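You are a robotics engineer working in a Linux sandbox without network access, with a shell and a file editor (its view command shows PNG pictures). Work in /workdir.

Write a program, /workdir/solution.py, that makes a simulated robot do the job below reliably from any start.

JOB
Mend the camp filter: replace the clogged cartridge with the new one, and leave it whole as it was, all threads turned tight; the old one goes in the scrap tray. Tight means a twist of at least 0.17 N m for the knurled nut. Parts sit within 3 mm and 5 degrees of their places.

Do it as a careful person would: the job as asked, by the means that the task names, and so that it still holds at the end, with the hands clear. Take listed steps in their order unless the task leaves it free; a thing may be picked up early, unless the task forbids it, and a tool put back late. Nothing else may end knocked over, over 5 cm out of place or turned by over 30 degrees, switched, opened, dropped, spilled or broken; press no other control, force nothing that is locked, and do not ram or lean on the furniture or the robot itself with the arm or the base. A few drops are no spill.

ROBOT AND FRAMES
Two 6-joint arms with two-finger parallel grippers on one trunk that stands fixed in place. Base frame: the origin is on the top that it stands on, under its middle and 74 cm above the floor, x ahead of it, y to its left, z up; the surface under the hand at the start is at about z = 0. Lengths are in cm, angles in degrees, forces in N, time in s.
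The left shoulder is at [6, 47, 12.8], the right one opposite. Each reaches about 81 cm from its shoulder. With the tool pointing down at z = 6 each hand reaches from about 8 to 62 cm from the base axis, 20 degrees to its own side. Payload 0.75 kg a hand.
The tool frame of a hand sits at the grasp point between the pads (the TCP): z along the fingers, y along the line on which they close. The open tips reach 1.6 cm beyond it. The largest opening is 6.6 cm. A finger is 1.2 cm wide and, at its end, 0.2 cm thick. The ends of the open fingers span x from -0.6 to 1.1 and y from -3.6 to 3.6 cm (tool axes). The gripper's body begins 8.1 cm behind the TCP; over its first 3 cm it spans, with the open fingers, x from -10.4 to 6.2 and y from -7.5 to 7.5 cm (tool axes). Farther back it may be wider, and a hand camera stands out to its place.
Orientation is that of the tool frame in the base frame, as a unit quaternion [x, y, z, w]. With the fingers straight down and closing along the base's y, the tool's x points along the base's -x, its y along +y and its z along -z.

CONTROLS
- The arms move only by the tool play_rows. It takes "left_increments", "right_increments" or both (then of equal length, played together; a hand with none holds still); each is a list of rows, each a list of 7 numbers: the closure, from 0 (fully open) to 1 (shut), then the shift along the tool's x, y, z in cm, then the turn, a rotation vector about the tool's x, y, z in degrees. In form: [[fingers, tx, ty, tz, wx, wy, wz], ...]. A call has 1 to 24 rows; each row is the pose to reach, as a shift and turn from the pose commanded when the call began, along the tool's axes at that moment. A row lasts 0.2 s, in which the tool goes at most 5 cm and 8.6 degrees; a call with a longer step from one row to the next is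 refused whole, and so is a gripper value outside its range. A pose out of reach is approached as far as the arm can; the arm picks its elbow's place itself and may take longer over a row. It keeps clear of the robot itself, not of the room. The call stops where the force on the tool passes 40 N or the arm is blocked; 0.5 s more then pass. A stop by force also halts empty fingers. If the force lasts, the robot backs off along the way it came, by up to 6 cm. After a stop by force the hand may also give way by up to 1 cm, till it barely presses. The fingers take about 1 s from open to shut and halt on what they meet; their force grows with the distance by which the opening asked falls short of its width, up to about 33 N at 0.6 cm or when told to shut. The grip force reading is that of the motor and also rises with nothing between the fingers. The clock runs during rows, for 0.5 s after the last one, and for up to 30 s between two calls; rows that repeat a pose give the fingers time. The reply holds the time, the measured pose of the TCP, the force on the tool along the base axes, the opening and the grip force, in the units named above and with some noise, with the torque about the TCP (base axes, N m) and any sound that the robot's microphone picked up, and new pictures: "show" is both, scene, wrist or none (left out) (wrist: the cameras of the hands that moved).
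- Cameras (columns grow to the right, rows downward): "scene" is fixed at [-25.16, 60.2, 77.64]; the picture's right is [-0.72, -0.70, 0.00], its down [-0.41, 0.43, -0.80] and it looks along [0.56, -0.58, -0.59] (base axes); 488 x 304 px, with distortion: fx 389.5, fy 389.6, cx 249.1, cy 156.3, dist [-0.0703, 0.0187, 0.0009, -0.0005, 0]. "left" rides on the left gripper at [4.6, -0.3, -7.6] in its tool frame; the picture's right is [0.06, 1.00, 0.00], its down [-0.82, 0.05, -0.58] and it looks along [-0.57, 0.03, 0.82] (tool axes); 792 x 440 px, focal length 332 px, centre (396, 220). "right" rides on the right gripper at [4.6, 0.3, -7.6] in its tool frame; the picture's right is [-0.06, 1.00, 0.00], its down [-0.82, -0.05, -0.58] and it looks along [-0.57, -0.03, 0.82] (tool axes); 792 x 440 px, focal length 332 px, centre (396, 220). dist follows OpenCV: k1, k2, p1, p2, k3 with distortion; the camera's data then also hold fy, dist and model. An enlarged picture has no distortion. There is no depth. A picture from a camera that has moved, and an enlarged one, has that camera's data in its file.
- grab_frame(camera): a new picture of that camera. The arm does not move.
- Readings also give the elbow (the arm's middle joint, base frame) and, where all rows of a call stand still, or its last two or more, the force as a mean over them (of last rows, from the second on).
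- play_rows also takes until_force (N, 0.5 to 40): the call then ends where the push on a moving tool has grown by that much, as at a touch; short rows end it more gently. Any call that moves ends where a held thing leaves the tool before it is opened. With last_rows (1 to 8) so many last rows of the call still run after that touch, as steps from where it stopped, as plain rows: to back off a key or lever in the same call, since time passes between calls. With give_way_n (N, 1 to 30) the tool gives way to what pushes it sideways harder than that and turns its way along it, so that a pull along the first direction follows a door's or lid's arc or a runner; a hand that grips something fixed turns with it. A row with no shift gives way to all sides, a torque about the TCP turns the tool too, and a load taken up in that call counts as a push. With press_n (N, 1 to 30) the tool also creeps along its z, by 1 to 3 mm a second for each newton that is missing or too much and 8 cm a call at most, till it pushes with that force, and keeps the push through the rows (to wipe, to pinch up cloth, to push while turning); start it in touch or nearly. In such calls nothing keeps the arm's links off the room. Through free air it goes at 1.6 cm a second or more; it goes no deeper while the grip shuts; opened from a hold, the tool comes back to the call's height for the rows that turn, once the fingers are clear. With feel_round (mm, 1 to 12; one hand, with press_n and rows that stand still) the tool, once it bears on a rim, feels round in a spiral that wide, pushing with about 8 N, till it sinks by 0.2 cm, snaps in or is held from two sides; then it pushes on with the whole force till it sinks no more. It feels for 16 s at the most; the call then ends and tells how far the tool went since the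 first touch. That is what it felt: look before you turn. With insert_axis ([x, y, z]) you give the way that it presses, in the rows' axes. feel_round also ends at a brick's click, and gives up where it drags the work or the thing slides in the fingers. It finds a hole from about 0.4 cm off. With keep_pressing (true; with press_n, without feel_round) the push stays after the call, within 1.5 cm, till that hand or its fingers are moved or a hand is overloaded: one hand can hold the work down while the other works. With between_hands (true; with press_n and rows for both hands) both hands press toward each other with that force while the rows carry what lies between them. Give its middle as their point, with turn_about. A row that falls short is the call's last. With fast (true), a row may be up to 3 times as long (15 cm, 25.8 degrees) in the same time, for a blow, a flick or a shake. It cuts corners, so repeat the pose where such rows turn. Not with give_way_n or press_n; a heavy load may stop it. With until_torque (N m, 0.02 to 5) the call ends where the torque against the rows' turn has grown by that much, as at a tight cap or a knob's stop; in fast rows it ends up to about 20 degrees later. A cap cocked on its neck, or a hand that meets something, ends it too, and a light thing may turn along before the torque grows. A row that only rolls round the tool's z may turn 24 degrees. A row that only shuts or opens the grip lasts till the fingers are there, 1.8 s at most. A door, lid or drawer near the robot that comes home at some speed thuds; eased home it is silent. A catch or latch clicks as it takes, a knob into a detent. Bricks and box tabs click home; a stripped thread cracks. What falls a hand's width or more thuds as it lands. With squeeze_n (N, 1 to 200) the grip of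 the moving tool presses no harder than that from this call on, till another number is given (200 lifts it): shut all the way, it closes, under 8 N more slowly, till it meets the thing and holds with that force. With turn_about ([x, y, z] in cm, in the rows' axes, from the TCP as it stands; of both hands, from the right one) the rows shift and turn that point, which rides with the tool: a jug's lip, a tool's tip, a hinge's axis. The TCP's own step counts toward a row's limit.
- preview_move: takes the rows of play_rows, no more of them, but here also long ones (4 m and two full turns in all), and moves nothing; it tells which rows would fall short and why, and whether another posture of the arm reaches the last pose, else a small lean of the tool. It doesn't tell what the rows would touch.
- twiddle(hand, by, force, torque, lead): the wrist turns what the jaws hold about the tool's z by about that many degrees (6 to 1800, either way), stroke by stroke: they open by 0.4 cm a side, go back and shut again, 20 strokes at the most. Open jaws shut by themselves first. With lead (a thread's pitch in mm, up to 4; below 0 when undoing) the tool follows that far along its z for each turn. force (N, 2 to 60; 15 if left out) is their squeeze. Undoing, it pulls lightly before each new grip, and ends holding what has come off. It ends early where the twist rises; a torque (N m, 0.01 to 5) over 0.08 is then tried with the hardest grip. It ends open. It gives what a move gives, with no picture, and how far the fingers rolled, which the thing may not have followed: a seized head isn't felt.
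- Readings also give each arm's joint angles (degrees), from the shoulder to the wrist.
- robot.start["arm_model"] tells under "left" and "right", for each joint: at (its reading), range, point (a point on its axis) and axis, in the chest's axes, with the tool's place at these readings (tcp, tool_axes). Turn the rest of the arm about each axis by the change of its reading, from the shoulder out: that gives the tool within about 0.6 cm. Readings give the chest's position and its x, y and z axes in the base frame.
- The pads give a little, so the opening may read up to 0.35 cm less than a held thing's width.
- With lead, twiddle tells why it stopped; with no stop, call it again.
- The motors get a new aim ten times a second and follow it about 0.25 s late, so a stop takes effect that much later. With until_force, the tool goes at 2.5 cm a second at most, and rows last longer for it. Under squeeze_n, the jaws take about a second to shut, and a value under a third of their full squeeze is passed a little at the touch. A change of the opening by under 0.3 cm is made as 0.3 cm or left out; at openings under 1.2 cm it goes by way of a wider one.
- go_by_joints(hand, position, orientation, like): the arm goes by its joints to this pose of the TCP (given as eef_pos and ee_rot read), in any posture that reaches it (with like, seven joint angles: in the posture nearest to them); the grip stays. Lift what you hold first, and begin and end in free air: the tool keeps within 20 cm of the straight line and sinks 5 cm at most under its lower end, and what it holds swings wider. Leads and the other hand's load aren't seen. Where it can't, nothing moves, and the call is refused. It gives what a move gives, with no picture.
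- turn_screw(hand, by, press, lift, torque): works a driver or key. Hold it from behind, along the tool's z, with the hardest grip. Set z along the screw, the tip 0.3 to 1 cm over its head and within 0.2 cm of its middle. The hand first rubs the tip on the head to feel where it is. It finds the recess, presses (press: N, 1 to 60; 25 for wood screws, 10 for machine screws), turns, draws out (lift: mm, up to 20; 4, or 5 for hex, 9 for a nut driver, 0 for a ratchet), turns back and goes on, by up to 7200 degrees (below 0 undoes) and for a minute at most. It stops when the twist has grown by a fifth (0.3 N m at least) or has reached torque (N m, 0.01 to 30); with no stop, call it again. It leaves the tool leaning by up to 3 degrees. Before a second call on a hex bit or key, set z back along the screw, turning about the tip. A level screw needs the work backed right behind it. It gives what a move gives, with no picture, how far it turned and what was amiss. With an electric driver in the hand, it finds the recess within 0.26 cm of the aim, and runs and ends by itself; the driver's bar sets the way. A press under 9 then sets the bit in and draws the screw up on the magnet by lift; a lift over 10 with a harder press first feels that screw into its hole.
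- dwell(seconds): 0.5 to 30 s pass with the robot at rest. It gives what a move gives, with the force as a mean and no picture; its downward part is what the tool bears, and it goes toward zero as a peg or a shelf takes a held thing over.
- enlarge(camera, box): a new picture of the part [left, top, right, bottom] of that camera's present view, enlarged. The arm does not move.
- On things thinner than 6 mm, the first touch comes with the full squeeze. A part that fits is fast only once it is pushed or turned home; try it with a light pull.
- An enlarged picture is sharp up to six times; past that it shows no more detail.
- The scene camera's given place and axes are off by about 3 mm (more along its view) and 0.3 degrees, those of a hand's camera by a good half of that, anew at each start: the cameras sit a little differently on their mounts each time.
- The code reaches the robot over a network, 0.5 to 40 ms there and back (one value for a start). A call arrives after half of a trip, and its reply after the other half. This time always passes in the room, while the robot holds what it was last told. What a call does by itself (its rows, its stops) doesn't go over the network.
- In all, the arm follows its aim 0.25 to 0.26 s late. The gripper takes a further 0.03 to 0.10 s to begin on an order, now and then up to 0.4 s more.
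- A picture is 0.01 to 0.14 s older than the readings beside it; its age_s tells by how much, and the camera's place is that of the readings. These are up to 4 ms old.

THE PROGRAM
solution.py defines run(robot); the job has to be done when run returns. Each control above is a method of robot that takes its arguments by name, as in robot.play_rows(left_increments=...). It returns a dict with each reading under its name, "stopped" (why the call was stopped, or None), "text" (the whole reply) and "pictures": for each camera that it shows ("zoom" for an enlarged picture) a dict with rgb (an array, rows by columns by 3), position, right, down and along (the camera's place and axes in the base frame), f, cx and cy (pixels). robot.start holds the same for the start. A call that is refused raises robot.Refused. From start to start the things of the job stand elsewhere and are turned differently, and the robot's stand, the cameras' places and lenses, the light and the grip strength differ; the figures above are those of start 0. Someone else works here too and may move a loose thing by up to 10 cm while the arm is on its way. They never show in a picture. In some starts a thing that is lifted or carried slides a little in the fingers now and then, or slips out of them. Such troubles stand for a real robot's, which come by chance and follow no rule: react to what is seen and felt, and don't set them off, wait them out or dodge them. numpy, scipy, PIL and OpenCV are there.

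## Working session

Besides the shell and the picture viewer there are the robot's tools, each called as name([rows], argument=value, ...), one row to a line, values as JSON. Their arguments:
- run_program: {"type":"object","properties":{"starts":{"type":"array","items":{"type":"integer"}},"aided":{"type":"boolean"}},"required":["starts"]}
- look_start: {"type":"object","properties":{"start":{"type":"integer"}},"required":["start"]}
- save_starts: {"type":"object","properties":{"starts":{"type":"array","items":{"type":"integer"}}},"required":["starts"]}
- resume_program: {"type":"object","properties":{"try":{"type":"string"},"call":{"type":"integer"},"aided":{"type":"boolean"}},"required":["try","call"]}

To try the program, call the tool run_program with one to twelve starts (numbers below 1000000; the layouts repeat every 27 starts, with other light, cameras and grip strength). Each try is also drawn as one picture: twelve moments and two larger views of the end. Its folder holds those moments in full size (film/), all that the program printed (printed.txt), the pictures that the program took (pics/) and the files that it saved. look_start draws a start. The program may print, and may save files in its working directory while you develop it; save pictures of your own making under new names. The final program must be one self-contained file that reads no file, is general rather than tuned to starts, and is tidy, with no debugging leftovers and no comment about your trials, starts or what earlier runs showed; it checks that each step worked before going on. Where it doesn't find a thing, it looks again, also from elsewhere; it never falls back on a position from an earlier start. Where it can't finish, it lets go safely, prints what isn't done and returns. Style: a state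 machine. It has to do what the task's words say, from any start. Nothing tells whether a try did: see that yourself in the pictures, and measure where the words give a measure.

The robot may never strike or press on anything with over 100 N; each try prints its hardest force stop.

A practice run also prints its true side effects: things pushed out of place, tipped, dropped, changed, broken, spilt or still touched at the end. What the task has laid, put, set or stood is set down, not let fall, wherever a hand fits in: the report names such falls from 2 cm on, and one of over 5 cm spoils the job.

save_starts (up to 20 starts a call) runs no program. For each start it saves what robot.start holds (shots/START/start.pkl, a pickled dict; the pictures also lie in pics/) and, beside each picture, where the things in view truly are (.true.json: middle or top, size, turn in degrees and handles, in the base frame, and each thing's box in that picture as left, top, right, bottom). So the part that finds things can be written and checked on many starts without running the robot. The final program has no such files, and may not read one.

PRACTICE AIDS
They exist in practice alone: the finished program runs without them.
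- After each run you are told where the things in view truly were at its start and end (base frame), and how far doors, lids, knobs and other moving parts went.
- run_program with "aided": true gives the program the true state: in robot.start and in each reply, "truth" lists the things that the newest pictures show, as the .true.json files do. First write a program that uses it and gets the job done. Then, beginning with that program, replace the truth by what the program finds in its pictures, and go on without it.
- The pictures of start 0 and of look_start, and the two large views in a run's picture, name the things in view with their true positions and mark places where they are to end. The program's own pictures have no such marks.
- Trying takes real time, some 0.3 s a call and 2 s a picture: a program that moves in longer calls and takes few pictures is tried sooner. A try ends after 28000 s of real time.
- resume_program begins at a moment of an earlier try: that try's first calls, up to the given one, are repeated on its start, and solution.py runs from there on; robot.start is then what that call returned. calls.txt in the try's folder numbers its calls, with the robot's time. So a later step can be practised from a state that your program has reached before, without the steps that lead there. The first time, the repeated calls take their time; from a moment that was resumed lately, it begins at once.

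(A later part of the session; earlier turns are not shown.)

```bash
cd /workdir; python3 -c "
import json,pickle
for s in range(40):
    t=json.load(open(f'shots/{s}/pics/000_scene.true.json'))['things']
    d=pickle.load(open(f'shots/{s}/start.pkl','rb'))
    T={}
    for cam in ['scene','left','right']:
      for x in json.load(open(f'shots/{s}/pics/000_{cam}.true.json'))['things']: T[x['name']]=x
    g=lambda n:(T[n]['centre'][:2],T[n]['yaw']) if n in T else None
    print(s,'base',g('filter base'),'new',g('new cartridge'),'tray',g('scrap tray'),'leaf',g('filter leaflet'),'R',d['right_eef_pos'],'L',d['left_eef_pos'],d['chest position'], [n for n in T if n not in ('filter base','new cartridge','scrap tray','filter leaflet','scrap','knurled nut','yoke bar','filter dome','strainer disc','carbon block','clogged cartridge','seal ring')])
"
```

```text
0 base ([22.0, -10.0], -90.0) new ([27.3, -34.5], -44.0) tray ([23.0, 17.0], -90.0) leaf None R [27.56, -22.33, 32.67] L [30.03, 47.0, 32.59] [0.01, -0.02, 12.79] []
1 base ([22.0, -10.0], -90.0) new ([30.4, -37.2], 25.0) tray ([23.0, 17.0], -90.0) leaf ([46.9, 18.0], -72.0) R [30.0, -29.2, 32.69] L [30.03, 47.03, 32.64] [0.0, 0.01, 12.78] []
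2 base ([32.0, 5.0], -90.0) new ([32.2, -15.5], -122.0) tray ([33.0, 32.0], -90.0) leaf ([57.4, 27.6], -84.0) R [30.02, -47.0, 32.65] L [27.41, 22.44, 32.63] [0.01, 0.01, 12.81] []
3 base ([27.0, -5.0], -90.0) new ([31.0, -32.4], -147.0) tray ([28.0, 22.0], -90.0) leaf ([52.5, 16.1], -85.0) R [29.35, -19.81, 35.04] L [27.88, 8.15, 32.53] [-0.01, 0.01, 12.81] []
4 base ([22.0, 5.0], -90.0) new ([15.3, -13.3], -98.0) tray ([23.0, 32.0], -90.0) leaf ([48.8, 31.4], -84.0) R [30.06, -47.01, 32.61] L [28.46, 21.14, 35.25] [0.01, 0.01, 12.82] []
5 base ([37.0, -10.0], -90.0) new ([39.6, -26.6], 10.0) tray ([38.0, 17.0], -90.0) leaf None R [29.97, -18.92, 32.57] L [30.0, 47.04, 32.6] [-0.01, 0.01, 12.8] []
6 base ([37.0, -5.0], -90.0) new ([30.4, -24.0], -118.0) tray ([38.0, 22.0], -90.0) leaf None R [26.25, -12.29, 32.58] L [30.03, 46.98, 32.59] [-0.0, -0.01, 12.81] []
7 base ([32.0, 0.0], -90.0) new ([44.2, -12.5], 148.0) tray ([33.0, 27.0], -90.0) leaf ([57.0, 30.4], -86.0) R [30.03, -46.98, 32.63] L [25.7, 13.55, 32.53] [-0.02, -0.01, 12.79] []
8 base ([32.0, -10.0], -90.0) new ([31.0, -28.6], -55.0) tray ([33.0, 17.0], -90.0) leaf ([53.9, 24.2], -96.0) R [29.19, -20.1, 32.6] L [30.07, 46.95, 32.62] [0.01, -0.01, 12.8] []
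9 base ([22.0, -5.0], -90.0) new ([13.2, -23.1], -78.0) tray ([23.0, 22.0], -90.0) leaf ([41.9, 27.9], -93.0) R [28.72, -20.76, 32.63] L [27.65, 8.67, 32.52] [0.03, -0.0, 12.79] []
10 base ([37.0, -5.0], -90.0) new ([26.5, -32.8], 64.0) tray ([38.0, 22.0], -90.0) leaf ([61.9, 14.8], -103.0) R [25.73, -13.42, 32.56] L [27.5, 9.24, 32.55] [-0.03, -0.01, 12.81] []
11 base ([22.0, -5.0], -90.0) new ([14.2, -32.4], -56.0) tray ([23.0, 22.0], -90.0) leaf ([48.7, 14.3], -81.0) R [29.55, -19.53, 32.6] L [30.07, 46.99, 32.6] [0.01, 0.01, 12.8] []
12 base ([37.0, -5.0], -90.0) new ([37.7, -22.7], 168.0) tray ([38.0, 22.0], -90.0) leaf None R [29.79, -19.2, 32.57] L [27.38, 9.66, 32.53] [0.02, -0.0, 12.81] []
13 base ([37.0, -5.0], -90.0) new ([43.2, -30.3], 156.0) tray ([38.0, 22.0], -90.0) leaf ([56.3, 9.8], -94.0) R [29.19, -20.07, 32.64] L [27.24, 10.05, 32.55] [-0.0, -0.0, 12.81] []
14 base ([37.0, -15.0], -90.0) new ([31.7, -35.2], 155.0) tray None leaf None R [27.92, -31.25, 32.68] L [30.05, 47.02, 32.61] [0.0, -0.01, 12.79] []
15 base ([32.0, 5.0], -90.0) new ([20.8, -19.5], 64.0) tray ([33.0, 32.0], -90.0) leaf ([55.3, 36.2], -89.0) R [27.98, -7.8, 32.49] L [29.85, 19.21, 32.58] [-0.01, 0.01, 12.8] []
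16 base ([27.0, -15.0], -90.0) new ([9.1, -29.6], 118.0) tray None leaf None R [29.63, -38.07, 32.77] L [30.01, 47.02, 32.56] [0.0, -0.02, 12.8] []
17 base ([37.0, -10.0], -90.0) new ([41.3, -28.6], -126.0) tray ([38.0, 17.0], -90.0) leaf None R [28.87, -20.45, 32.57] L [29.98, 46.95, 32.68] [0.01, -0.0, 12.79] []
18 base ([27.0, 0.0], -90.0) new ([17.1, -7.7], -5.0) tray ([28.0, 27.0], -90.0) leaf ([55.8, 16.3], -95.0) R [28.04, -7.57, 32.43] L [30.08, 18.65, 32.57] [-0.01, 0.01, 12.8] []
19 base ([37.0, -5.0], -90.0) new ([24.4, -13.5], -130.0) tray ([38.0, 22.0], -90.0) leaf ([63.1, 20.3], -87.0) R [26.6, -11.61, 32.47] L [26.15, 12.62, 32.54] [0.0, -0.01, 12.8] []
20 base ([37.0, 5.0], -90.0) new ([48.8, -18.1], -131.0) tray ([38.0, 32.0], -90.0) leaf ([56.7, 28.3], -95.0) R [30.03, -46.99, 32.61] L [29.59, 19.57, 32.61] [0.0, 0.0, 12.8] []
21 base ([27.0, 5.0], -90.0) new ([14.8, -7.4], -96.0) tray ([28.0, 32.0], -90.0) leaf ([50.0, 31.9], -86.0) R [30.03, -46.99, 32.63] L [30.65, 28.5, 32.64] [0.01, -0.0, 12.78] []
22 base ([32.0, -5.0], -90.0) new ([45.3, -18.9], -64.0) tray ([33.0, 22.0], -90.0) leaf ([57.0, 8.1], -85.0) R [26.38, -12.03, 32.51] L [27.44, 9.47, 32.52] [0.0, -0.01, 12.8] []
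23 base ([27.0, 0.0], -90.0) new ([23.3, -17.7], -155.0) tray ([28.0, 27.0], -90.0) leaf ([56.1, 29.8], -83.0) R [30.05, -47.02, 32.58] L [30.19, 18.66, 32.63] [0.0, 0.0, 12.8] []
24 base ([32.0, -5.0], -90.0) new ([16.2, -9.1], 71.0) tray ([33.0, 22.0], -90.0) leaf ([57.5, 27.7], -74.0) R [25.75, -13.33, 32.61] L [27.56, 9.25, 32.53] [0.01, 0.01, 12.81] []
25 base ([27.0, 5.0], -90.0) new ([32.1, -14.6], 177.0) tray ([28.0, 32.0], -90.0) leaf ([53.3, 34.8], -106.0) R [30.03, -46.98, 32.65] L [29.66, 19.43, 32.63] [-0.0, -0.01, 12.79] []
26 base ([37.0, -10.0], -90.0) new ([24.1, -17.2], 161.0) tray ([38.0, 17.0], -90.0) leaf None R [30.19, -18.59, 32.67] L [27.76, 8.59, 32.55] [-0.0, -0.02, 12.82] []
27 base ([22.0, -10.0], -90.0) new ([27.3, -34.5], -44.0) tray ([23.0, 17.0], -90.0) leaf None R [34.16, -37.45, 32.68] L [30.02, 47.01, 32.58] [-0.02, -0.0, 12.81] []
28 base ([22.0, -10.0], -90.0) new ([30.4, -37.2], 25.0) tray None leaf ([46.9, 18.0], -72.0) R [29.44, -29.78, 34.75] L [30.06, 47.03, 34.48] [-0.0, -0.01, 12.77] []
29 base ([32.0, 5.0], -90.0) new ([32.2, -15.5], -122.0) tray ([33.0, 32.0], -90.0) leaf ([57.4, 27.6], -84.0) R [30.0, -47.01, 32.62] L [28.16, 21.46, 32.62] [-0.02, -0.0, 12.81] []
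30 base ([27.0, -5.0], -90.0) new ([31.0, -32.4], -147.0) tray ([28.0, 22.0], -90.0) leaf None R [30.61, -17.88, 32.61] L [30.03, 46.97, 32.6] [-0.0, -0.02, 12.79] []
31 base ([22.0, 5.0], -90.0) new ([15.3, -13.3], -98.0) tray ([23.0, 32.0], -90.0) leaf ([48.8, 31.4], -84.0) R [30.07, -47.0, 32.62] L [27.93, 21.82, 32.62] [0.0, -0.01, 12.82] []
32 base ([37.0, -10.0], -90.0) new ([39.6, -26.6], 10.0) tray ([38.0, 17.0], -90.0) leaf None R [27.63, -22.21, 32.63] L [30.0, 47.05, 32.6] [-0.01, 0.01, 12.8] []
33 base ([37.0, -5.0], -90.0) new ([30.4, -24.0], -118.0) tray ([38.0, 22.0], -90.0) leaf ([62.4, 24.2], -76.0) R [26.19, -12.38, 32.6] L [27.12, 10.44, 32.56] [0.02, -0.02, 12.8] []
34 base ([32.0, 0.0], -90.0) new ([44.2, -12.5], 148.0) tray ([33.0, 27.0], -90.0) leaf ([57.0, 30.4], -86.0) R [27.94, -7.95, 32.51] L [26.89, 10.95, 32.44] [-0.0, 0.01, 12.8] []
35 base ([32.0, -10.0], -90.0) new ([31.0, -28.6], -55.0) tray ([33.0, 17.0], -90.0) leaf ([53.9, 24.2], -96.0) R [31.04, -28.12, 32.69] L [30.08, 46.97, 32.63] [0.0, -0.01, 12.81] []
36 base ([22.0, -5.0], -90.0) new ([13.2, -23.1], -78.0) tray ([23.0, 22.0], -90.0) leaf ([41.9, 27.9], -93.0) R [29.93, -18.99, 32.67] L [30.03, 47.02, 32.6] [-0.01, -0.01, 12.79] []
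37 base ([37.0, -5.0], -90.0) new ([26.5, -32.8], 64.0) tray ([38.0, 22.0], -90.0) leaf None R [30.06, -18.89, 32.56] L [30.04, 46.97, 32.65] [0.0, 0.01, 12.81] []
38 base ([22.0, -5.0], -90.0) new ([14.2, -32.4], -56.0) tray ([23.0, 22.0], -90.0) leaf ([48.7, 14.3], -81.0) R [30.06, -18.83, 32.64] L [30.05, 46.96, 32.57] [0.01, 0.01, 12.8] []
39 base ([37.0, -5.0], -90.0) new ([37.7, -22.7], 168.0) tray ([38.0, 22.0], -90.0) leaf None R [26.58, -11.67, 32.56] L [27.81, 8.39, 32.64] [0.0, -0.01, 12.81] []
```

```bash
mkdir -p /workdir/dev; cd /workdir; cat > solution.py <<'EOF'
import numpy as np, cv2
from scipy.spatial.transform import Rotation as Rot

def run(robot):
    s = robot.start
    print([a for a in dir(robot) if not a.startswith('_')])
    print(s.keys())
    print(s.get('truth'))
    def proj(pic,p):
        d=np.array(p)-pic['position']
        return pic['cx']+pic['f']*d@pic['right']/(d@pic['along']), pic['cy']+pic['f']*d@pic['down']/(d@pic['along'])
    sc=s['pictures']['scene']
    def zoom(cam,pic,p,w,h):
        u,v=proj(pic,p)
        r=robot.enlarge(camera=cam,box=[int(u-w/2),int(v-h/2),int(u+w/2),int(v+h/2)])
        print(r['text'], {k:(v if k!='rgb' else v.shape) for k,v in r['pictures']['zoom'].items()})
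    zoom('scene',sc,[32,-10,10],90,90)
    zoom('scene',sc,[32,-10,15],50,50)
    zoom('scene',sc,[31,-28.6,4],50,50)
    zoom('scene',sc,[53.9,24.2,13],150,150)
    zoom('scene',sc,[53.9,34.2,13],80,110)
    zoom('scene',sc,[53.9,14.2,13],80,110)
EOF
```

```text
(no output)
```

run_program(starts=[8], aided=true)

```text
start 8: the program ran to its end; ended at 0 s after 6 calls; force stops 0; side effects: none; picture: runs/003_start8/film.png
truly, at the start (base frame, cm): new cartridge middle [31.0, -28.6, 4.3], turned -55.0 degrees; carbon block middle [32.0, -10.0, 13.2], turned -90.0 degrees; strainer disc middle [32.0, -10.0, 14.5], turned -90.0 degrees; filter dome middle [32.0, -10.0, 10.0], turned -90.0 degrees; yoke bar middle [32.0, -10.0, 17.5], turned -90.0 degrees; knurled nut middle [32.0, -4.8, 18.8], turned -90.0 degrees; knurled nut middle [32.0, -15.2, 18.8], turned -90.0 degrees; clogged cartridge middle [32.0, -10.0, 8.1], turned -90.0 degrees; scrap top [33.0, 17.0, 0.4], turned -90.0 degrees; filter base middle [32.0, -10.0, 9.4], turned -90.0 degrees; filter leaflet middle [53.9, 24.2, 13.3], turned -96.0 degrees; scrap tray middle [33.0, 17.0, 1.3], turned -90.0 degrees
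truly, at the end (base frame, cm): new cartridge middle [31.0, -28.6, 4.3], turned -55.0 degrees; carbon block middle [32.0, -10.0, 13.2], turned -90.0 degrees; strainer disc middle [32.0, -10.0, 14.5], turned -90.0 degrees; filter dome middle [32.0, -10.0, 10.0], turned -90.0 degrees; yoke bar middle [32.0, -10.0, 17.5], turned -90.0 degrees; knurled nut middle [32.0, -4.8, 18.8], turned -90.0 degrees; knurled nut middle [32.0, -15.2, 18.8], turned -90.0 degrees; clogged cartridge middle [32.0, -10.0, 8.1], turned -90.0 degrees; scrap top [33.0, 17.0, 0.4], turned -90.0 degrees; filter base middle [32.0, -10.0, 9.4], turned -90.0 degrees; filter leaflet middle [53.9, 24.2, 13.3], turned -96.0 degrees; scrap tray middle [33.0, 17.0, 1.3], turned -90.0 degrees
1.7], 'yaw': -90.0, 'tilt': 0, 'foot_top_z': [18.0, 19.7]}, {'name': 'clogged cartridge', 'centre': [32.0, -10.0, 8.1], 'size': [4.2, 4.2, 8.6], 'yaw': -90.0, 'tilt': 0, 'foot_top_z': [3.8, 12.4]}, {'name': 'scrap', 'top': [33.0, 17.0, 0.4], 'size': [12.4, 10.4], 'yaw': -90.0}, {'name': 'filter base', 'centre': [32.0, -10.0, 9.4], 'size': [23.2, 12.0, 18.7], 'yaw': -90.0, 'tilt': 0, 'foot_top_z': [0.0, 18.7]}, {'name': 'filter leaflet', 'centre': [53.9, 24.2, 13.3], 'size': [42.0, 19.3, 26.5], 'yaw': -96.0, 'tilt': 0, 'foot_top_z': [0.0, 26.5]}, {'name': 'scrap tray', 'centre': [33.0, 17.0, 1.3], 'size': [13.0, 11.0, 2.5], 'yaw': -90.0, 'tilt': 0, 'foot_top_z': [0.0, 2.5]}]
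3.40 times; it has an f, cx and cy of its own {'position': array([-21.21, -35.86,  82.89]), 'right': array([ 0.5937, -0.8047,  0.    ]), 'down': array([-0.5813, -0.4289, -0.6915]), 'along': array([ 0.5564,  0.4106, -0.7224]), 'f': 1242.4, 'cx': 100.1, 'cy': 42.0, 'age_s': 0.062, 'rgb': (308, 488, 3)}
6.15 times; it has an f, cx and cy of its own {'position': array([-21.21, -35.86,  82.89]), 'right': array([ 0.5937, -0.8047,  0.    ]), 'down': array([-0.5813, -0.4289, -0.6915]), 'along': array([ 0.5564,  0.4106, -0.7224]), 'f': 2245.6, 'cx': -27.1, 'cy': 32.5, 'age_s': 0.092, 'rgb': (308, 488, 3)}
6.01 times; it has an f, cx and cy of its own {'position': array([-21.21, -35.86,  82.89]), 'right': array([ 0.5937, -0.8047,  0.    ]), 'down': array([-0.5813, -0.4289, -0.6915]), 'along': array([ 0.5564,  0.4106, -0.7224]), 'f': 2193.3, 'cx': -381.5, 'cy': -366.3, 'age_s': 0.065, 'rgb': (308, 488, 3)}
2.03 times; it has an f, cx and cy of its own {'position': array([-21.21, -35.86,  82.89]), 'right': array([ 0.5937, -0.8047,  0.    ]), 'down': array([-0.5813, -0.4289, -0.6915]), 'along': array([ 0.5564,  0.4106, -0.7224]), 'f': 739.3, 'cx': 268.8, 'cy': 290.5, 'age_s': 0.095, 'rgb': (308, 488, 3)}
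2.76 times; it has an f, cx and cy of its own {'position': array([-21.21, -35.86,  82.89]), 'right': array([ 0.5937, -0.8047,  0.    ]), 'down': array([-0.5813, -0.4289, -0.6915]), 'along': array([ 0.5564,  0.4106, -0.7224]), 'f': 1007.0, 'cx': 344.8, 'cy': 369.6, 'age_s': 0.068, 'rgb': (308, 488, 3)}
2.78 times; it has an f, cx and cy of its own {'position': array([-21.21, -35.86,  82.89]), 'right': array([ 0.5937, -0.8047,  0.    ]), 'down': array([-0.5813, -0.4289, -0.6915]), 'along': array([ 0.5564,  0.4106, -0.7224]), 'f': 1014.0, 'cx': 204.9, 'cy': 309.1, 'age_s': 0.108, 'rgb': (308, 488, 3)}
```

```bash
cd /workdir; ls -R runs/003_start8; cat runs/003_start8/printed.txt | head -3 | cut -c1-1500; cat runs/003_start8/calls.txt; cat > dev/mont.py <<'EOF'
import sys
from PIL import Image, ImageDraw
def mont(files,out,cols=3,scale=1.0):
    ims=[Image.open(f).convert('RGB') for f in files]
    ims=[m.resize((int(m.width*scale),int(m.height*scale)),Image.LANCZOS) for m in ims]
    w=max(m.width for m in ims);h=max(m.height for m in ims)
    rows=(len(ims)+cols-1)//cols
    W=Image.new('RGB',(w*cols,h*rows))
    for i,m in enumerate(ims):
        ImageDraw.Draw(m).text((3,3),files[i].split('/')[-1],fill=(255,0,255))
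        W.paste(m,((i%cols)*w,(i//cols)*h))
    W.save(out)
if __name__=='__main__':
    mont(sys.argv[4:],sys.argv[1],int(sys.argv[2]),float(sys.argv[3]))
EOF
python3 dev/mont.py pics/m.png 2 1.6 runs/003_start8/pics/*zoom*.png
```

```text
runs/003_start8:
calls.txt
film
film.png
pics
printed.txt
solution.py

runs/003_start8/film:
00_0s.png
01_0s.png
02_0s.png
03_0s.png
04_0s.png
05_0s.png
06_0s.png
07_0s.png
08_0s.png
09_0s.png
10_0s.png
11_0s.png

runs/003_start8/pics:
000_left.json
000_left.png
000_right.json
000_right.png
000_scene.json
000_scene.png
001_zoom.json
001_zoom.png
002_zoom.json
002_zoom.png
003_zoom.json
003_zoom.png
004_zoom.json
004_zoom.png
005_zoom.json
005_zoom.png
006_zoom.json
006_zoom.png
['Refused', 'start']
dict_keys(['stopped', 'text', 'clock', 'left_eef_pos', 'left_ee_rot', 'left_force', 'left_wrist_torque', 'left_width', 'left_finger_force', 'left_joint angles', 'left_elbow', 'right_eef_pos', 'right_ee_rot', 'right_force', 'right_wrist_torque', 'right_width', 'right_finger_force', 'right_joint angles', 'right_elbow', 'chest position', 'chest axes', 'truth', 'pictures', 'arm_model'])
[{'name': 'new cartridge', 'centre': [31.0, -28.6, 4.3], 'size': [4.2, 4.2, 8.6], 'yaw': -55.0, 'tilt': 0, 'foot_top_z': [0.0, 8.6]}, {'name': 'carbon block', 'centre': [32.0, -10.0, 13.2], 'size': [4.4, 4.4, 3.2], 'yaw': -90.0, 'tilt': 0, 'foot_top_z': [11.6, 14.8]}, {'name': 'strainer disc', 'centre': [32.0, -10.0, 14.5], 'size': [4.4, 4.4, 1.0], 'yaw': -90.0, 'tilt': 0, 'foot_top_z': [14.0, 15.0]}, {'name': 'filter dome', 'centre': [32.0, -10.0, 10.0], 'size': [5.9, 5.9, 14.0], 'yaw': -90.0, 'tilt': 0, 'foot_top_z': [3.0, 17.0]}, {'name': 'yoke bar', 'centre': [32.0, -10.0, 17.5], 'size': [13.2, 2.6, 1.0], 'yaw': -90.0, 'tilt': 0, 'foot_top_z': [17.0, 18.0]},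 {'name': 'knurled nut', 'centre': [32.0, -4.8, 18.8], 'size': [2.4, 2.4, 1.7], 'yaw': -90.0, 'tilt': 0, 'foot_top_z': [18.0, 19.7]}, {'name': 'knurled nut', 'centre': [32.0, -15.2, 18.8], 'size': [2.4, 2.4, 1.7], 'yaw': -90.0, 'tilt': 0, 'foot_top_z': [18.0, 19.7]}, {'name': 'clogged cartridge', 'centre': [32.0, -10.0, 8.1], 'size': [4.2, 4.2, 8.6], 'yaw': -90.0, 'tilt': 0, 'foot_top_z': [3.8, 12.4]}, {'name': 'scrap', 'top': [33.0, 17.0, 0.4], 'size': [12.4, 10.4], 'yaw': -90.0}, {'name': 'filter base', 'centre': [32.0, -10.0, 9.4], 'size': [23.2, 12.0, 18.7], 'yaw': -90.0, 'tilt': 0, 'foot_top_z': [0.0, 18.7]}, {'name': 'filter leaflet', 'centre': [53.9, 24.2, 13.3], 'size': [42.0, 19.3, 26.5], 'yaw': -96.0, 'tilt': 0, 'foot_top_z': [0.0, 26.5]}, {'name': 'scrap tray', 'centre': [33.0, 17.0, 1.3], 'size': [13.0, 11.
1 0.1 s enlarge
2 0.1 s enlarge
3 0.1 s enlarge
4 0.1 s enlarge
5 0.2 s enlarge
6 0.2 s enlarge
```

View /workdir/pics/m.png

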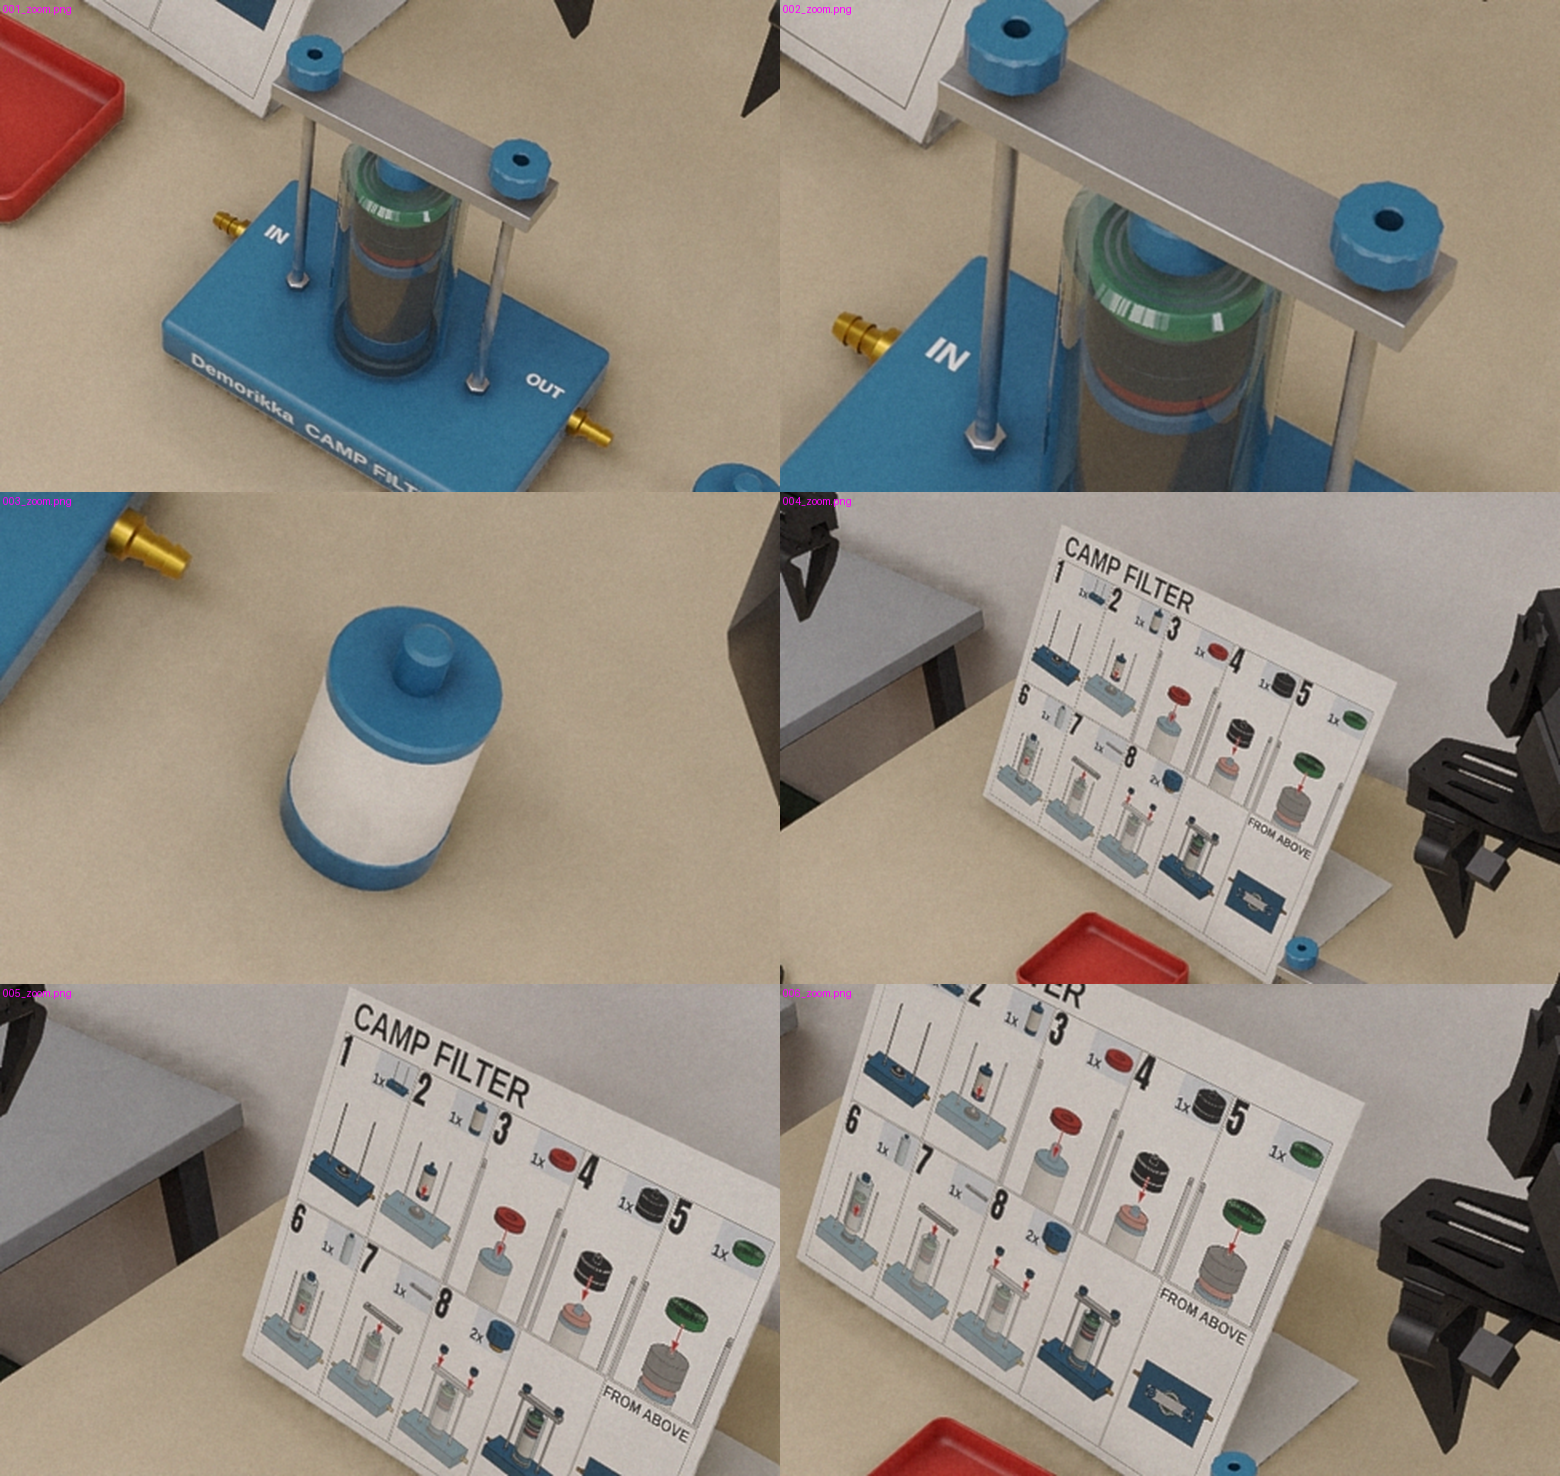

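```bash
cd /workdir; cat > dev/lib0.py <<'EOF'
import numpy as np, cv2, pickle
from scipy.spatial.transform import Rotation as Rot
np.set_printoptions(precision=2,suppress=True,linewidth=200)
R0=np.diag([-1.,1,-1])
def Rz(a): return Rot.from_euler('z',a,degrees=True).as_matrix()
def Ry(a): return Rot.from_euler('y',a,degrees=True).as_matrix()
def Rx(a): return Rot.from_euler('x',a,degrees=True).as_matrix()
def ori(yaw,pitch=0): return Rz(yaw)@Ry(-pitch)@R0
def rv(R): return Rot.from_matrix(R).as_rotvec(degrees=True)
def vr(v): return Rot.from_rotvec(v,degrees=True).as_matrix()
def proj(pic,p):
    d=np.array(p)-pic['position']
    return np.array([pic['cx']+pic['f']*d@pic['right']/(d@pic['along']), pic['cy']+pic['f']*d@pic['down']/(d@pic['along'])])
SH={'left':np.array([6,47,12.8]),'right':np.array([6,-47,12.8])}
class Bot:
    def __init__(s,robot):
        s.robot=robot; s.r=dict(robot.start); s.log=[]; s.grip={'left':0.,'right':0.}
        s.cmd={h:s.pose(h) for h in SH}; s.n=0
        s.rec('start',{},robot.start)
    def rec(s,name,kw,r):
        s.log.append((name,kw,{k:(v if k!='pictures' else {c:{a:b for a,b in p.items() if a!='rgb'} for c,p in v.items()}) for k,v in r.items()},{h:(s.cmd[h][0].copy(),s.cmd[h][1].copy()) for h in SH}))
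    def call(s,name,**kw):
        r=getattr(s.robot,name)(**kw); s.n+=1
        s.r.update({k:v for k,v in r.items() if k!='pictures'}); s.rec(name,kw,r); return r
    def save(s): pickle.dump(s.log,open('log.pkl','wb'))
    def pose(s,h): return np.array(s.r[h+'_eef_pos']),Rot.from_quat(s.r[h+'_ee_rot']).as_matrix()
    def rows(s,h,rows,**kw):
        rows=[[float(x) for x in r] for r in rows]
        p,R=s.cmd[h]; l=np.array(rows[-1]); s.cmd[h]=(p+R@l[1:4],R@vr(l[4:7])); s.grip[h]=rows[-1][0]
        return s.call('play_rows',**{h+'_increments':rows},**kw)
    def goto(s,h,p,R,v=3.,w=6.,hold=0,**kw):
        r=None
        while True:
            p0,Rc=s.cmd[h]; d=Rc.T@(np.array(p)-p0); a=rv(Rc.T@R)
            n=max(1,int(np.ceil(max(np.linalg.norm(d)/v,np.linalg.norm(a)/w))))
            m=min(n,24-hold)
            rows=[[s.grip[h],*(d*(i+1)/n),*(a*(i+1)/n)] for i in range(m)]
            if m==n: rows+= [rows[-1]]*hold
            r=s.rows(h,rows,**kw)
            if r['stopped']: print('STOP',r['stopped'])
            if m==n or r['stopped']: return r
    def err(s,h):
        p,R=s.pose(h); return p-s.cmd[h][0], rv(R@s.cmd[h][1].T)
    def setgrip(s,h,g,**kw): return s.rows(h,[[g,0,0,0,0,0,0]],**kw)
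    def pic(s,c): return s.call('grab_frame',camera=c)['pictures'][c]
    def zoom(s,c,uv,k):
        W,H=(488,304) if c=='scene' else (792,440)
        w,h=W/k,H/k
        u=min(max(uv[0],w/2),W-w/2); v=min(max(uv[1],h/2),H-h/2)
        return s.call('enlarge',camera=c,box=[int(u-w/2),int(v-h/2),int(u+w/2),int(v+h/2)])['pictures']['zoom']
    def show(s,h,t=''):
        e=s.err(h); print(s.n,t,h,'t',s.r['clock'],'pos',s.pose(h)[0],'err',e[0],e[1],'q',s.r[h+'_joint angles'],'F',s.r[h+'_force'],'T',s.r[h+'_wrist_torque'],'w',s.r[h+'_width'],s.r[h+'_finger_force'])
def things(r): 
    T={}
    for x in r.get('truth',[]): T.setdefault(x['name'],[]).append(x)
    return T
def azim(h,p): return np.degrees(np.arctan2(p[1]-SH[h][1],p[0]-SH[h][0]))
EOF
cat > dev/e1.py <<'EOF'
def run(robot):
    b=Bot(robot); h='right'
    C=np.array([32.,-10,0])
    az=azim(h,C)
    def view(p,R,zs=()):
        r=b.goto(h,p,R); b.show(h)
        pic=b.pic(h)
        for q,k in zs: b.zoom(h,proj(pic,q),k)
    print(b.goto(h,[29,-20,33],R0)['text'])
    u=np.array([np.cos(np.radians(az)),np.sin(np.radians(az)),0])
    view(C-u*12+[0,0,30],ori(az),[(C+[0,0,10],2)])
    view(C-u*12+[0,0,24],ori(az,20),[(C+[0,-5.2,18],4),(C+[0,0,15],4),(C+[0,0,3],4)])
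    view(C+[-12,-3,24],ori(10,20),[(C+[0,-5.2,18],4),(C+[0,0,15],4),(C+[0,0,3],4)])
    view(C+[-9,-3,19],ori(10,50),[(C+[0,-5.2,18],4),(C+[0,0,15],4),(C+[0,0,3],4)])
    b.goto(h,C+[-12,-3,28],ori(10,20))
    view(C+[0,-5.2,25],ori(az,0),[(C+[0,-5.2,18],4)])
    view(C+[0,-5.2,28],ori(az,-20),[(C+[0,-5.2,18],4)])
    for g in (0.3,0.6,1.0):
        print(b.setgrip(h,g)['text'].replace('\n',' | ')); pic=b.pic(h)
    b.zoom(h,(396,200),3)
    b.setgrip(h,0)
    b.goto(h,[25,-30,30],R0)
    h='left'
    b.goto(h,[30,40,32],ori(-20,10))
    view([35,26,24],ori(-6,30),[((396+dx,220+dy),3) for dx in (-200,0,200) for dy in (-70,60)])
    b.save()
EOF
cat dev/lib0.py dev/e1.py > solution.py
```

```text
(no output)
```

run_program(starts=[8], aided=true)

```text
start 8: the program crashed; ended at 25 s after 38 calls; force stops 0; side effects: none; picture: runs/004_start8/film.png
truly, at the start (base frame, cm): new cartridge middle [31.0, -28.6, 4.3], turned -55.0 degrees; carbon block middle [32.0, -10.0, 13.2], turned -90.0 degrees; strainer disc middle [32.0, -10.0, 14.5], turned -90.0 degrees; filter dome middle [32.0, -10.0, 10.0], turned -90.0 degrees; yoke bar middle [32.0, -10.0, 17.5], turned -90.0 degrees; knurled nut middle [32.0, -4.8, 18.8], turned -90.0 degrees; knurled nut middle [32.0, -15.2, 18.8], turned -90.0 degrees; clogged cartridge middle [32.0, -10.0, 8.1], turned -90.0 degrees; scrap top [33.0, 17.0, 0.4], turned -90.0 degrees; filter base middle [32.0, -10.0, 9.4], turned -90.0 degrees; filter leaflet middle [53.9, 24.2, 13.3], turned -96.0 degrees; scrap tray middle [33.0, 17.0, 1.3], turned -90.0 degrees
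truly, at the end (base frame, cm): new cartridge middle [31.0, -28.6, 4.3], turned -55.0 degrees; seal ring middle [32.0, -10.0, 11.2], turned -90.0 degrees; carbon block middle [32.0, -10.0, 13.2], turned -90.0 degrees; strainer disc middle [32.0, -10.0, 14.5], turned -90.0 degrees; filter dome middle [32.0, -10.0, 10.0], turned -90.0 degrees; yoke bar middle [32.0, -10.0, 17.5], turned -90.0 degrees; knurled nut middle [32.0, -4.8, 18.8], turned -90.0 degrees; knurled nut middle [32.0, -15.2, 18.8], turned -90.0 degrees; clogged cartridge middle [32.0, -10.0, 8.1], turned -90.0 degrees; scrap top [33.0, 17.0, 0.4], turned -90.0 degrees; filter leaflet middle [53.9, 24.2, 13.3], turned -96.0 degrees; scrap tray middle [33.0, 17.0, 1.3], turned -90.0 degrees; filter base middle [32.0, -10.0, 9.4], turned -90.0 degrees
 0.0] | left_width: 6.59 | left_finger_force: 0.1 | left_joint angles: [0.2, -19.2, 0.0, 90.8, 0.0, 108.8, 0.2] | left_elbow: [1.71, 47.01, 43.09] | right_eef_pos: [32.13, -15.11, 27.68] | right_ee_rot: [-0.458, 0.878, -0.067, -0.123] | right_force: [-6.2, -8.8, -7.8] | right_mean force: [-9.08, -12.03, -10.68] | right_wrist_torque: [0.84, -0.74, 0.0] | right_width: 2.6 | right_finger_force: 0.1 | right_joint angles: [51.3, 25.6, 0.0, 45.8, -1.6, 124.7, -4.5] | right_elbow: [17.48, -32.7, 37.3] | right joints allow a turn about the tool's z of: [180.0, -170.0] | chest position: [0.01, -0.01, 12.8] | chest axes: [[1.0, 0.0, 0.0], [0.0, 1.0, 0.0], [0.0, 0.0, 1.0]]
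clock: 18.1 | left_eef_pos: [30.07, 46.92, 32.61] | left_ee_rot: [-0.001, 1.0, 0.0, -0.002] | left_force: [-0.2, -1.8, 0.1] | left_mean force: [0.33, -0.81, 0.45] | left_wrist_torque: [0.05, 0.08, 0.03] | left_width: 6.59 | left_finger_force: 0.0 | left_joint angles: [0.2, -19.2, 0.0, 90.8, 0.0, 108.8, 0.2] | left_elbow: [1.71, 47.01, 43.09] | right_eef_pos: [32.13, -15.12, 27.63] | right_ee_rot: [-0.458, 0.878, -0.067, -0.124] | right_force: [4.6, 4.9, 4.0] | right_mean force: [1.6, 1.68, 1.55] | right_wrist_torque: [0.55, -0.47, -0.02] | right_width: 0.0 | right_finger_force: 25.6 | right_joint angles: [51.3, 25.6, 0.0, 45.9, -1.6, 124.7, -4.5] | right_elbow: [17.48, -32.7, 37.3] | right joints allow a turn about the tool's z of: [180.0, -170.0] | chest position: [0.01, -0.01, 12.8] | chest axes: [[1.0, 0.0, 0.0], [0.0, 1.0, 0.0], [0.0, 0.0, 1.0]]
37  left t 25.3 pos [34.76 26.27 24.37] err [-0.24  0.27  0.37] [-0.08 -0.18  0.05] q [46.4, -16.4, 0.0, 109.5, -21.1, 64.6, 45.7] F [0.3, 0.2, 5.8] T [0.17, 0.21, 0.1] w 6.59 0.0
Traceback (most recent call last):
  File "solution.py", line 82, in run
    view([35,26,24],ori(-6,30),[((396+dx,220+dy),3) for dx in (-200,0,200) for dy in (-70,60)])
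    ~~~~^^^^^^^^^^^^^^^^^^^^^^^^^^^^^^^^^^^^^^^^^^^^^^^^^^^^^^^^^^^^^^^^^^^^^^^^^^^^^^^^^^^^^^^
  File "solution.py", line 65, in view
    for q,k in zs: b.zoom(h,proj(pic,q),k)
                            ~~~~^^^^^^^
  File "solution.py", line 12, in proj
    d=np.array(p)-pic['position']
      ~~~~~~~~~~~^~~~~~~~~~~~~~~~
ValueError: operands could not be broadcast together with shapes (2,) (3,)
```

```bash
cd /workdir; grep -v '^clock: .* | ' runs/004_start8/printed.txt | cut -c1-260 | head -32; ls runs/004_start8/pics/*.png | xargs -n1 basename | tr '\n' ' '; python3 dev/mont.py pics/m.png 2 1 $(ls runs/004_start8/pics/*.png | sed -n 4,13p)
```

```text
clock: 1.3
left_eef_pos: [30.07, 46.94, 32.62]
left_ee_rot: [-0.001, 1.0, 0.001, -0.003]
left_force: [1.0, -0.1, 1.2]
left_wrist_torque: [0.08, 0.08, -0.01]
left_width: 6.59
left_finger_force: 0.0
left_joint angles: [0.2, -19.2, 0.0, 90.8, -0.1, 108.9, 0.2]
left_elbow: [1.71, 47.01, 43.09]
right_eef_pos: [29.13, -20.01, 32.75]
right_ee_rot: [0.0, 1.0, -0.002, -0.002]
right_force: [-0.5, -2.9, -4.5]
right_wrist_torque: [0.1, -0.23, 0.03]
right_width: 6.59
right_finger_force: 0.1
right_joint angles: [49.4, 2.9, 0.0, 67.1, 0.1, 110.3, 49.3]
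right_elbow: [10.91, -41.3, 42.52]
right joints allow a turn about the tool's z of: [120.0, -220.0]
chest position: [0.01, -0.01, 12.8]
chest axes: [[1.0, 0.0, 0.0], [0.0, 1.0, 0.0], [0.0, 0.0, 1.0]]
2  right t 3.8 pos [ 25.36 -19.68  29.53] err [ 0.26  0.14 -0.47] [-0.67  0.3  -0.39] q [54.7, -2.8, 0.0, 80.4, -0.1, 103.2, 0.2] F [9.0, 12.4, 9.7] T [-0.2, 0.22, 0.0] w 6.59 0.1
5  right t 5.2 pos [ 25.02 -19.73  23.84] err [-0.08  0.09 -0.16] [-0.93  0.42  0.27] q [55.3, -17.3, 0.0, 108.3, -0.3, 70.1, 0.1] F [6.6, 10.7, 5.2] T [-0.19, 0.06, -0.01] w 6.59 0.0
10  right t 7.7 pos [ 19.91 -13.31  24.1 ] err [-0.09 -0.31  0.1 ] [ 0.21 -0.21  0.17] q [77.6, -5.2, 0.0, 95.9, -18.8, 81.6, 69.0] F [-1.1, -12.3, -7.2] T [0.29, -0.01, 0.11] w 6.59 0.0
15  right t 9.4 pos [ 23.1  -13.03  19.53] err [ 0.1  -0.03  0.53] [ 0.82  0.08 -0.63] q [86.3, -4.9, 0.0, 116.0, -54.3, 66.3, 99.3] F [0.3, 2.4, 4.1] T [-0.19, 0.04, -0.23] w 6.59 0.0
21  right t 13.5 pos [ 31.76 -15.29  25.04] err [-0.24 -0.09  0.04] [ 0.26 -0.51 -0.13] q [51.0, 9.6, 0.0, 73.4, -0.2, 96.5, -3.9] F [-10.5, -11.9, -9.4] T [0.19, -0.21, -0.05] w 6.59 0.0
24  right t 14.9 pos [ 32.   -15.28  27.63] err [ 0.   -0.08 -0.37] [ 2.69 -2.14  0.02] q [51.3, 25.2, 0.0, 46.5, -1.5, 124.7, -4.3] F [-13.8, -18.0, -15.6] T [0.82, -0.57, 0.03] w 6.59 0.0
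37  left t 25.3 pos [34.76 26.27 24.37] err [-0.24  0.27  0.37] [-0.08 -0.18  0.05] q [46.4, -16.4, 0.0, 109.5, -21.1, 64.6, 45.7] F [0.3, 0.2, 5.8] T [0.17, 0.21, 0.1] w 6.59 0.0
Traceback (most recent call last):
000_left.png 000_right.png 000_scene.png 003_right.png 004_zoom.png 007_right.png 008_zoom.png 009_zoom.png 010_zoom.png 012_right.png 013_zoom.png 014_zoom.png 015_zoom.png 017_right.png 018_zoom.png 019_zoom.png 020_zoom.png 024_right.png 025_zoom.png 027_right.png 028_zoom.png 030_right.png 033_right.png 035_right.png 036_zoom.png 042_left.png 
```

View /workdir/pics/m.png

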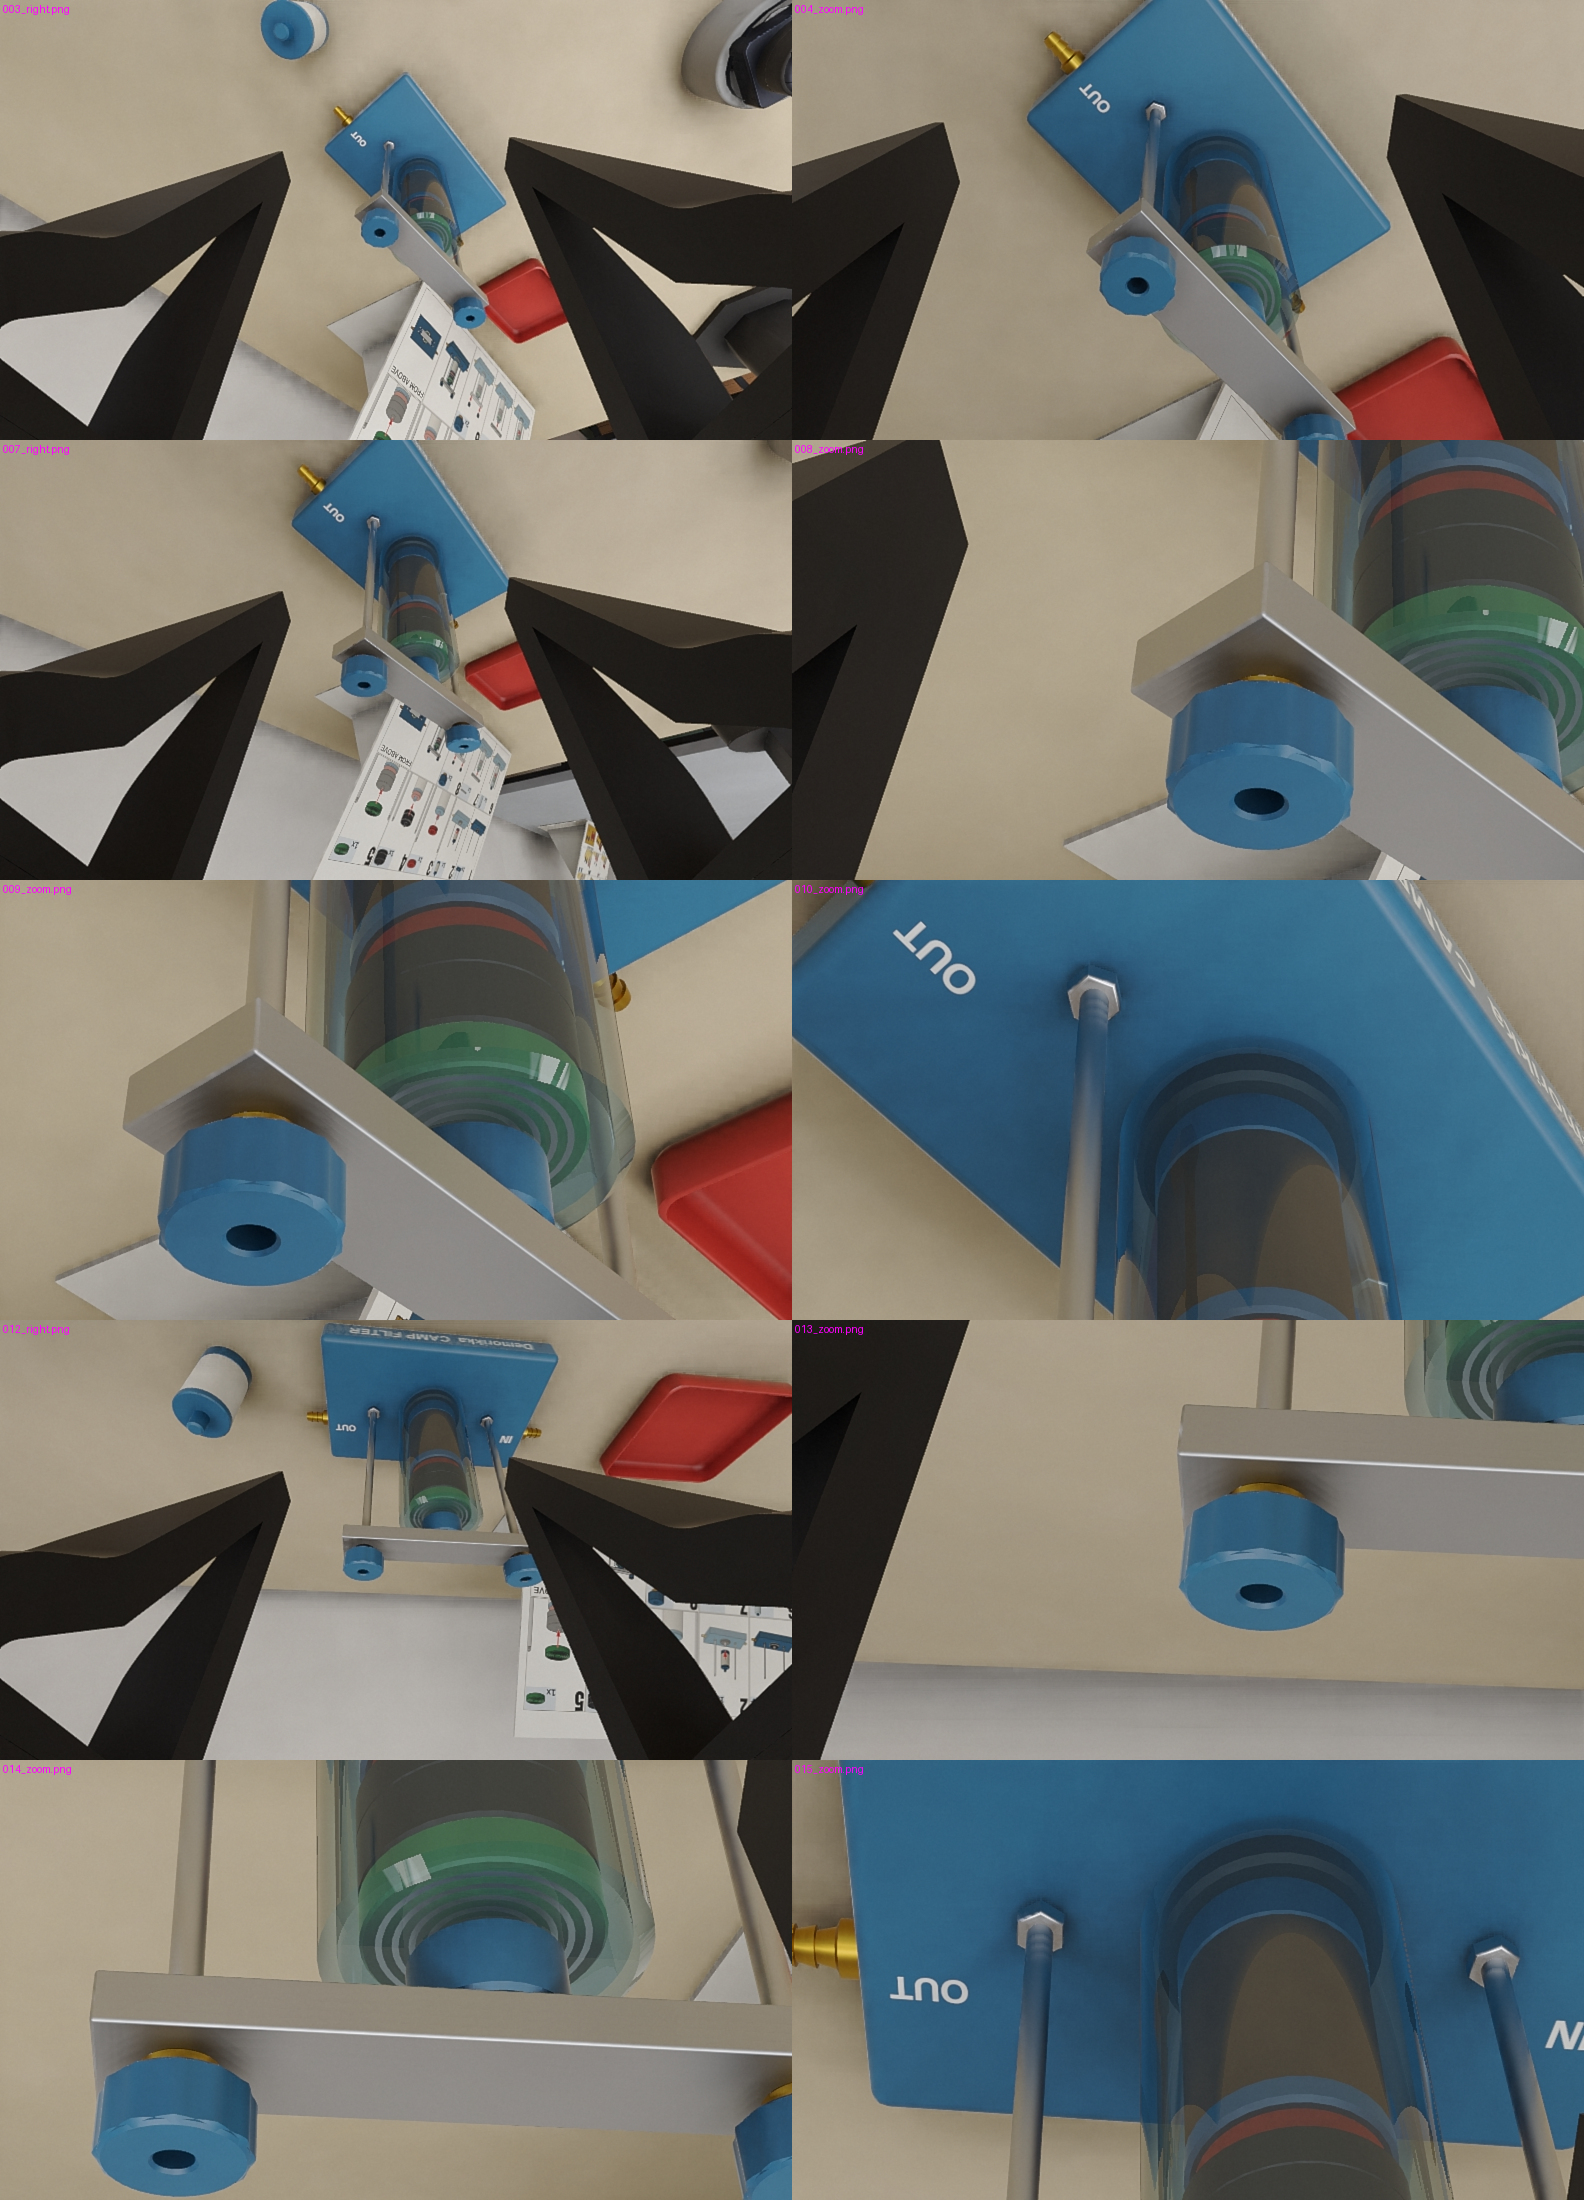

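```bash
cd /workdir; P=runs/004_start8/pics; python3 dev/mont.py pics/m.png 2 1 $P/017_right.png $P/018_zoom.png $P/024_right.png $P/027_right.png $P/033_right.png $P/035_right.png $P/036_zoom.png $P/042_left.png
```

```text
(no output)
```

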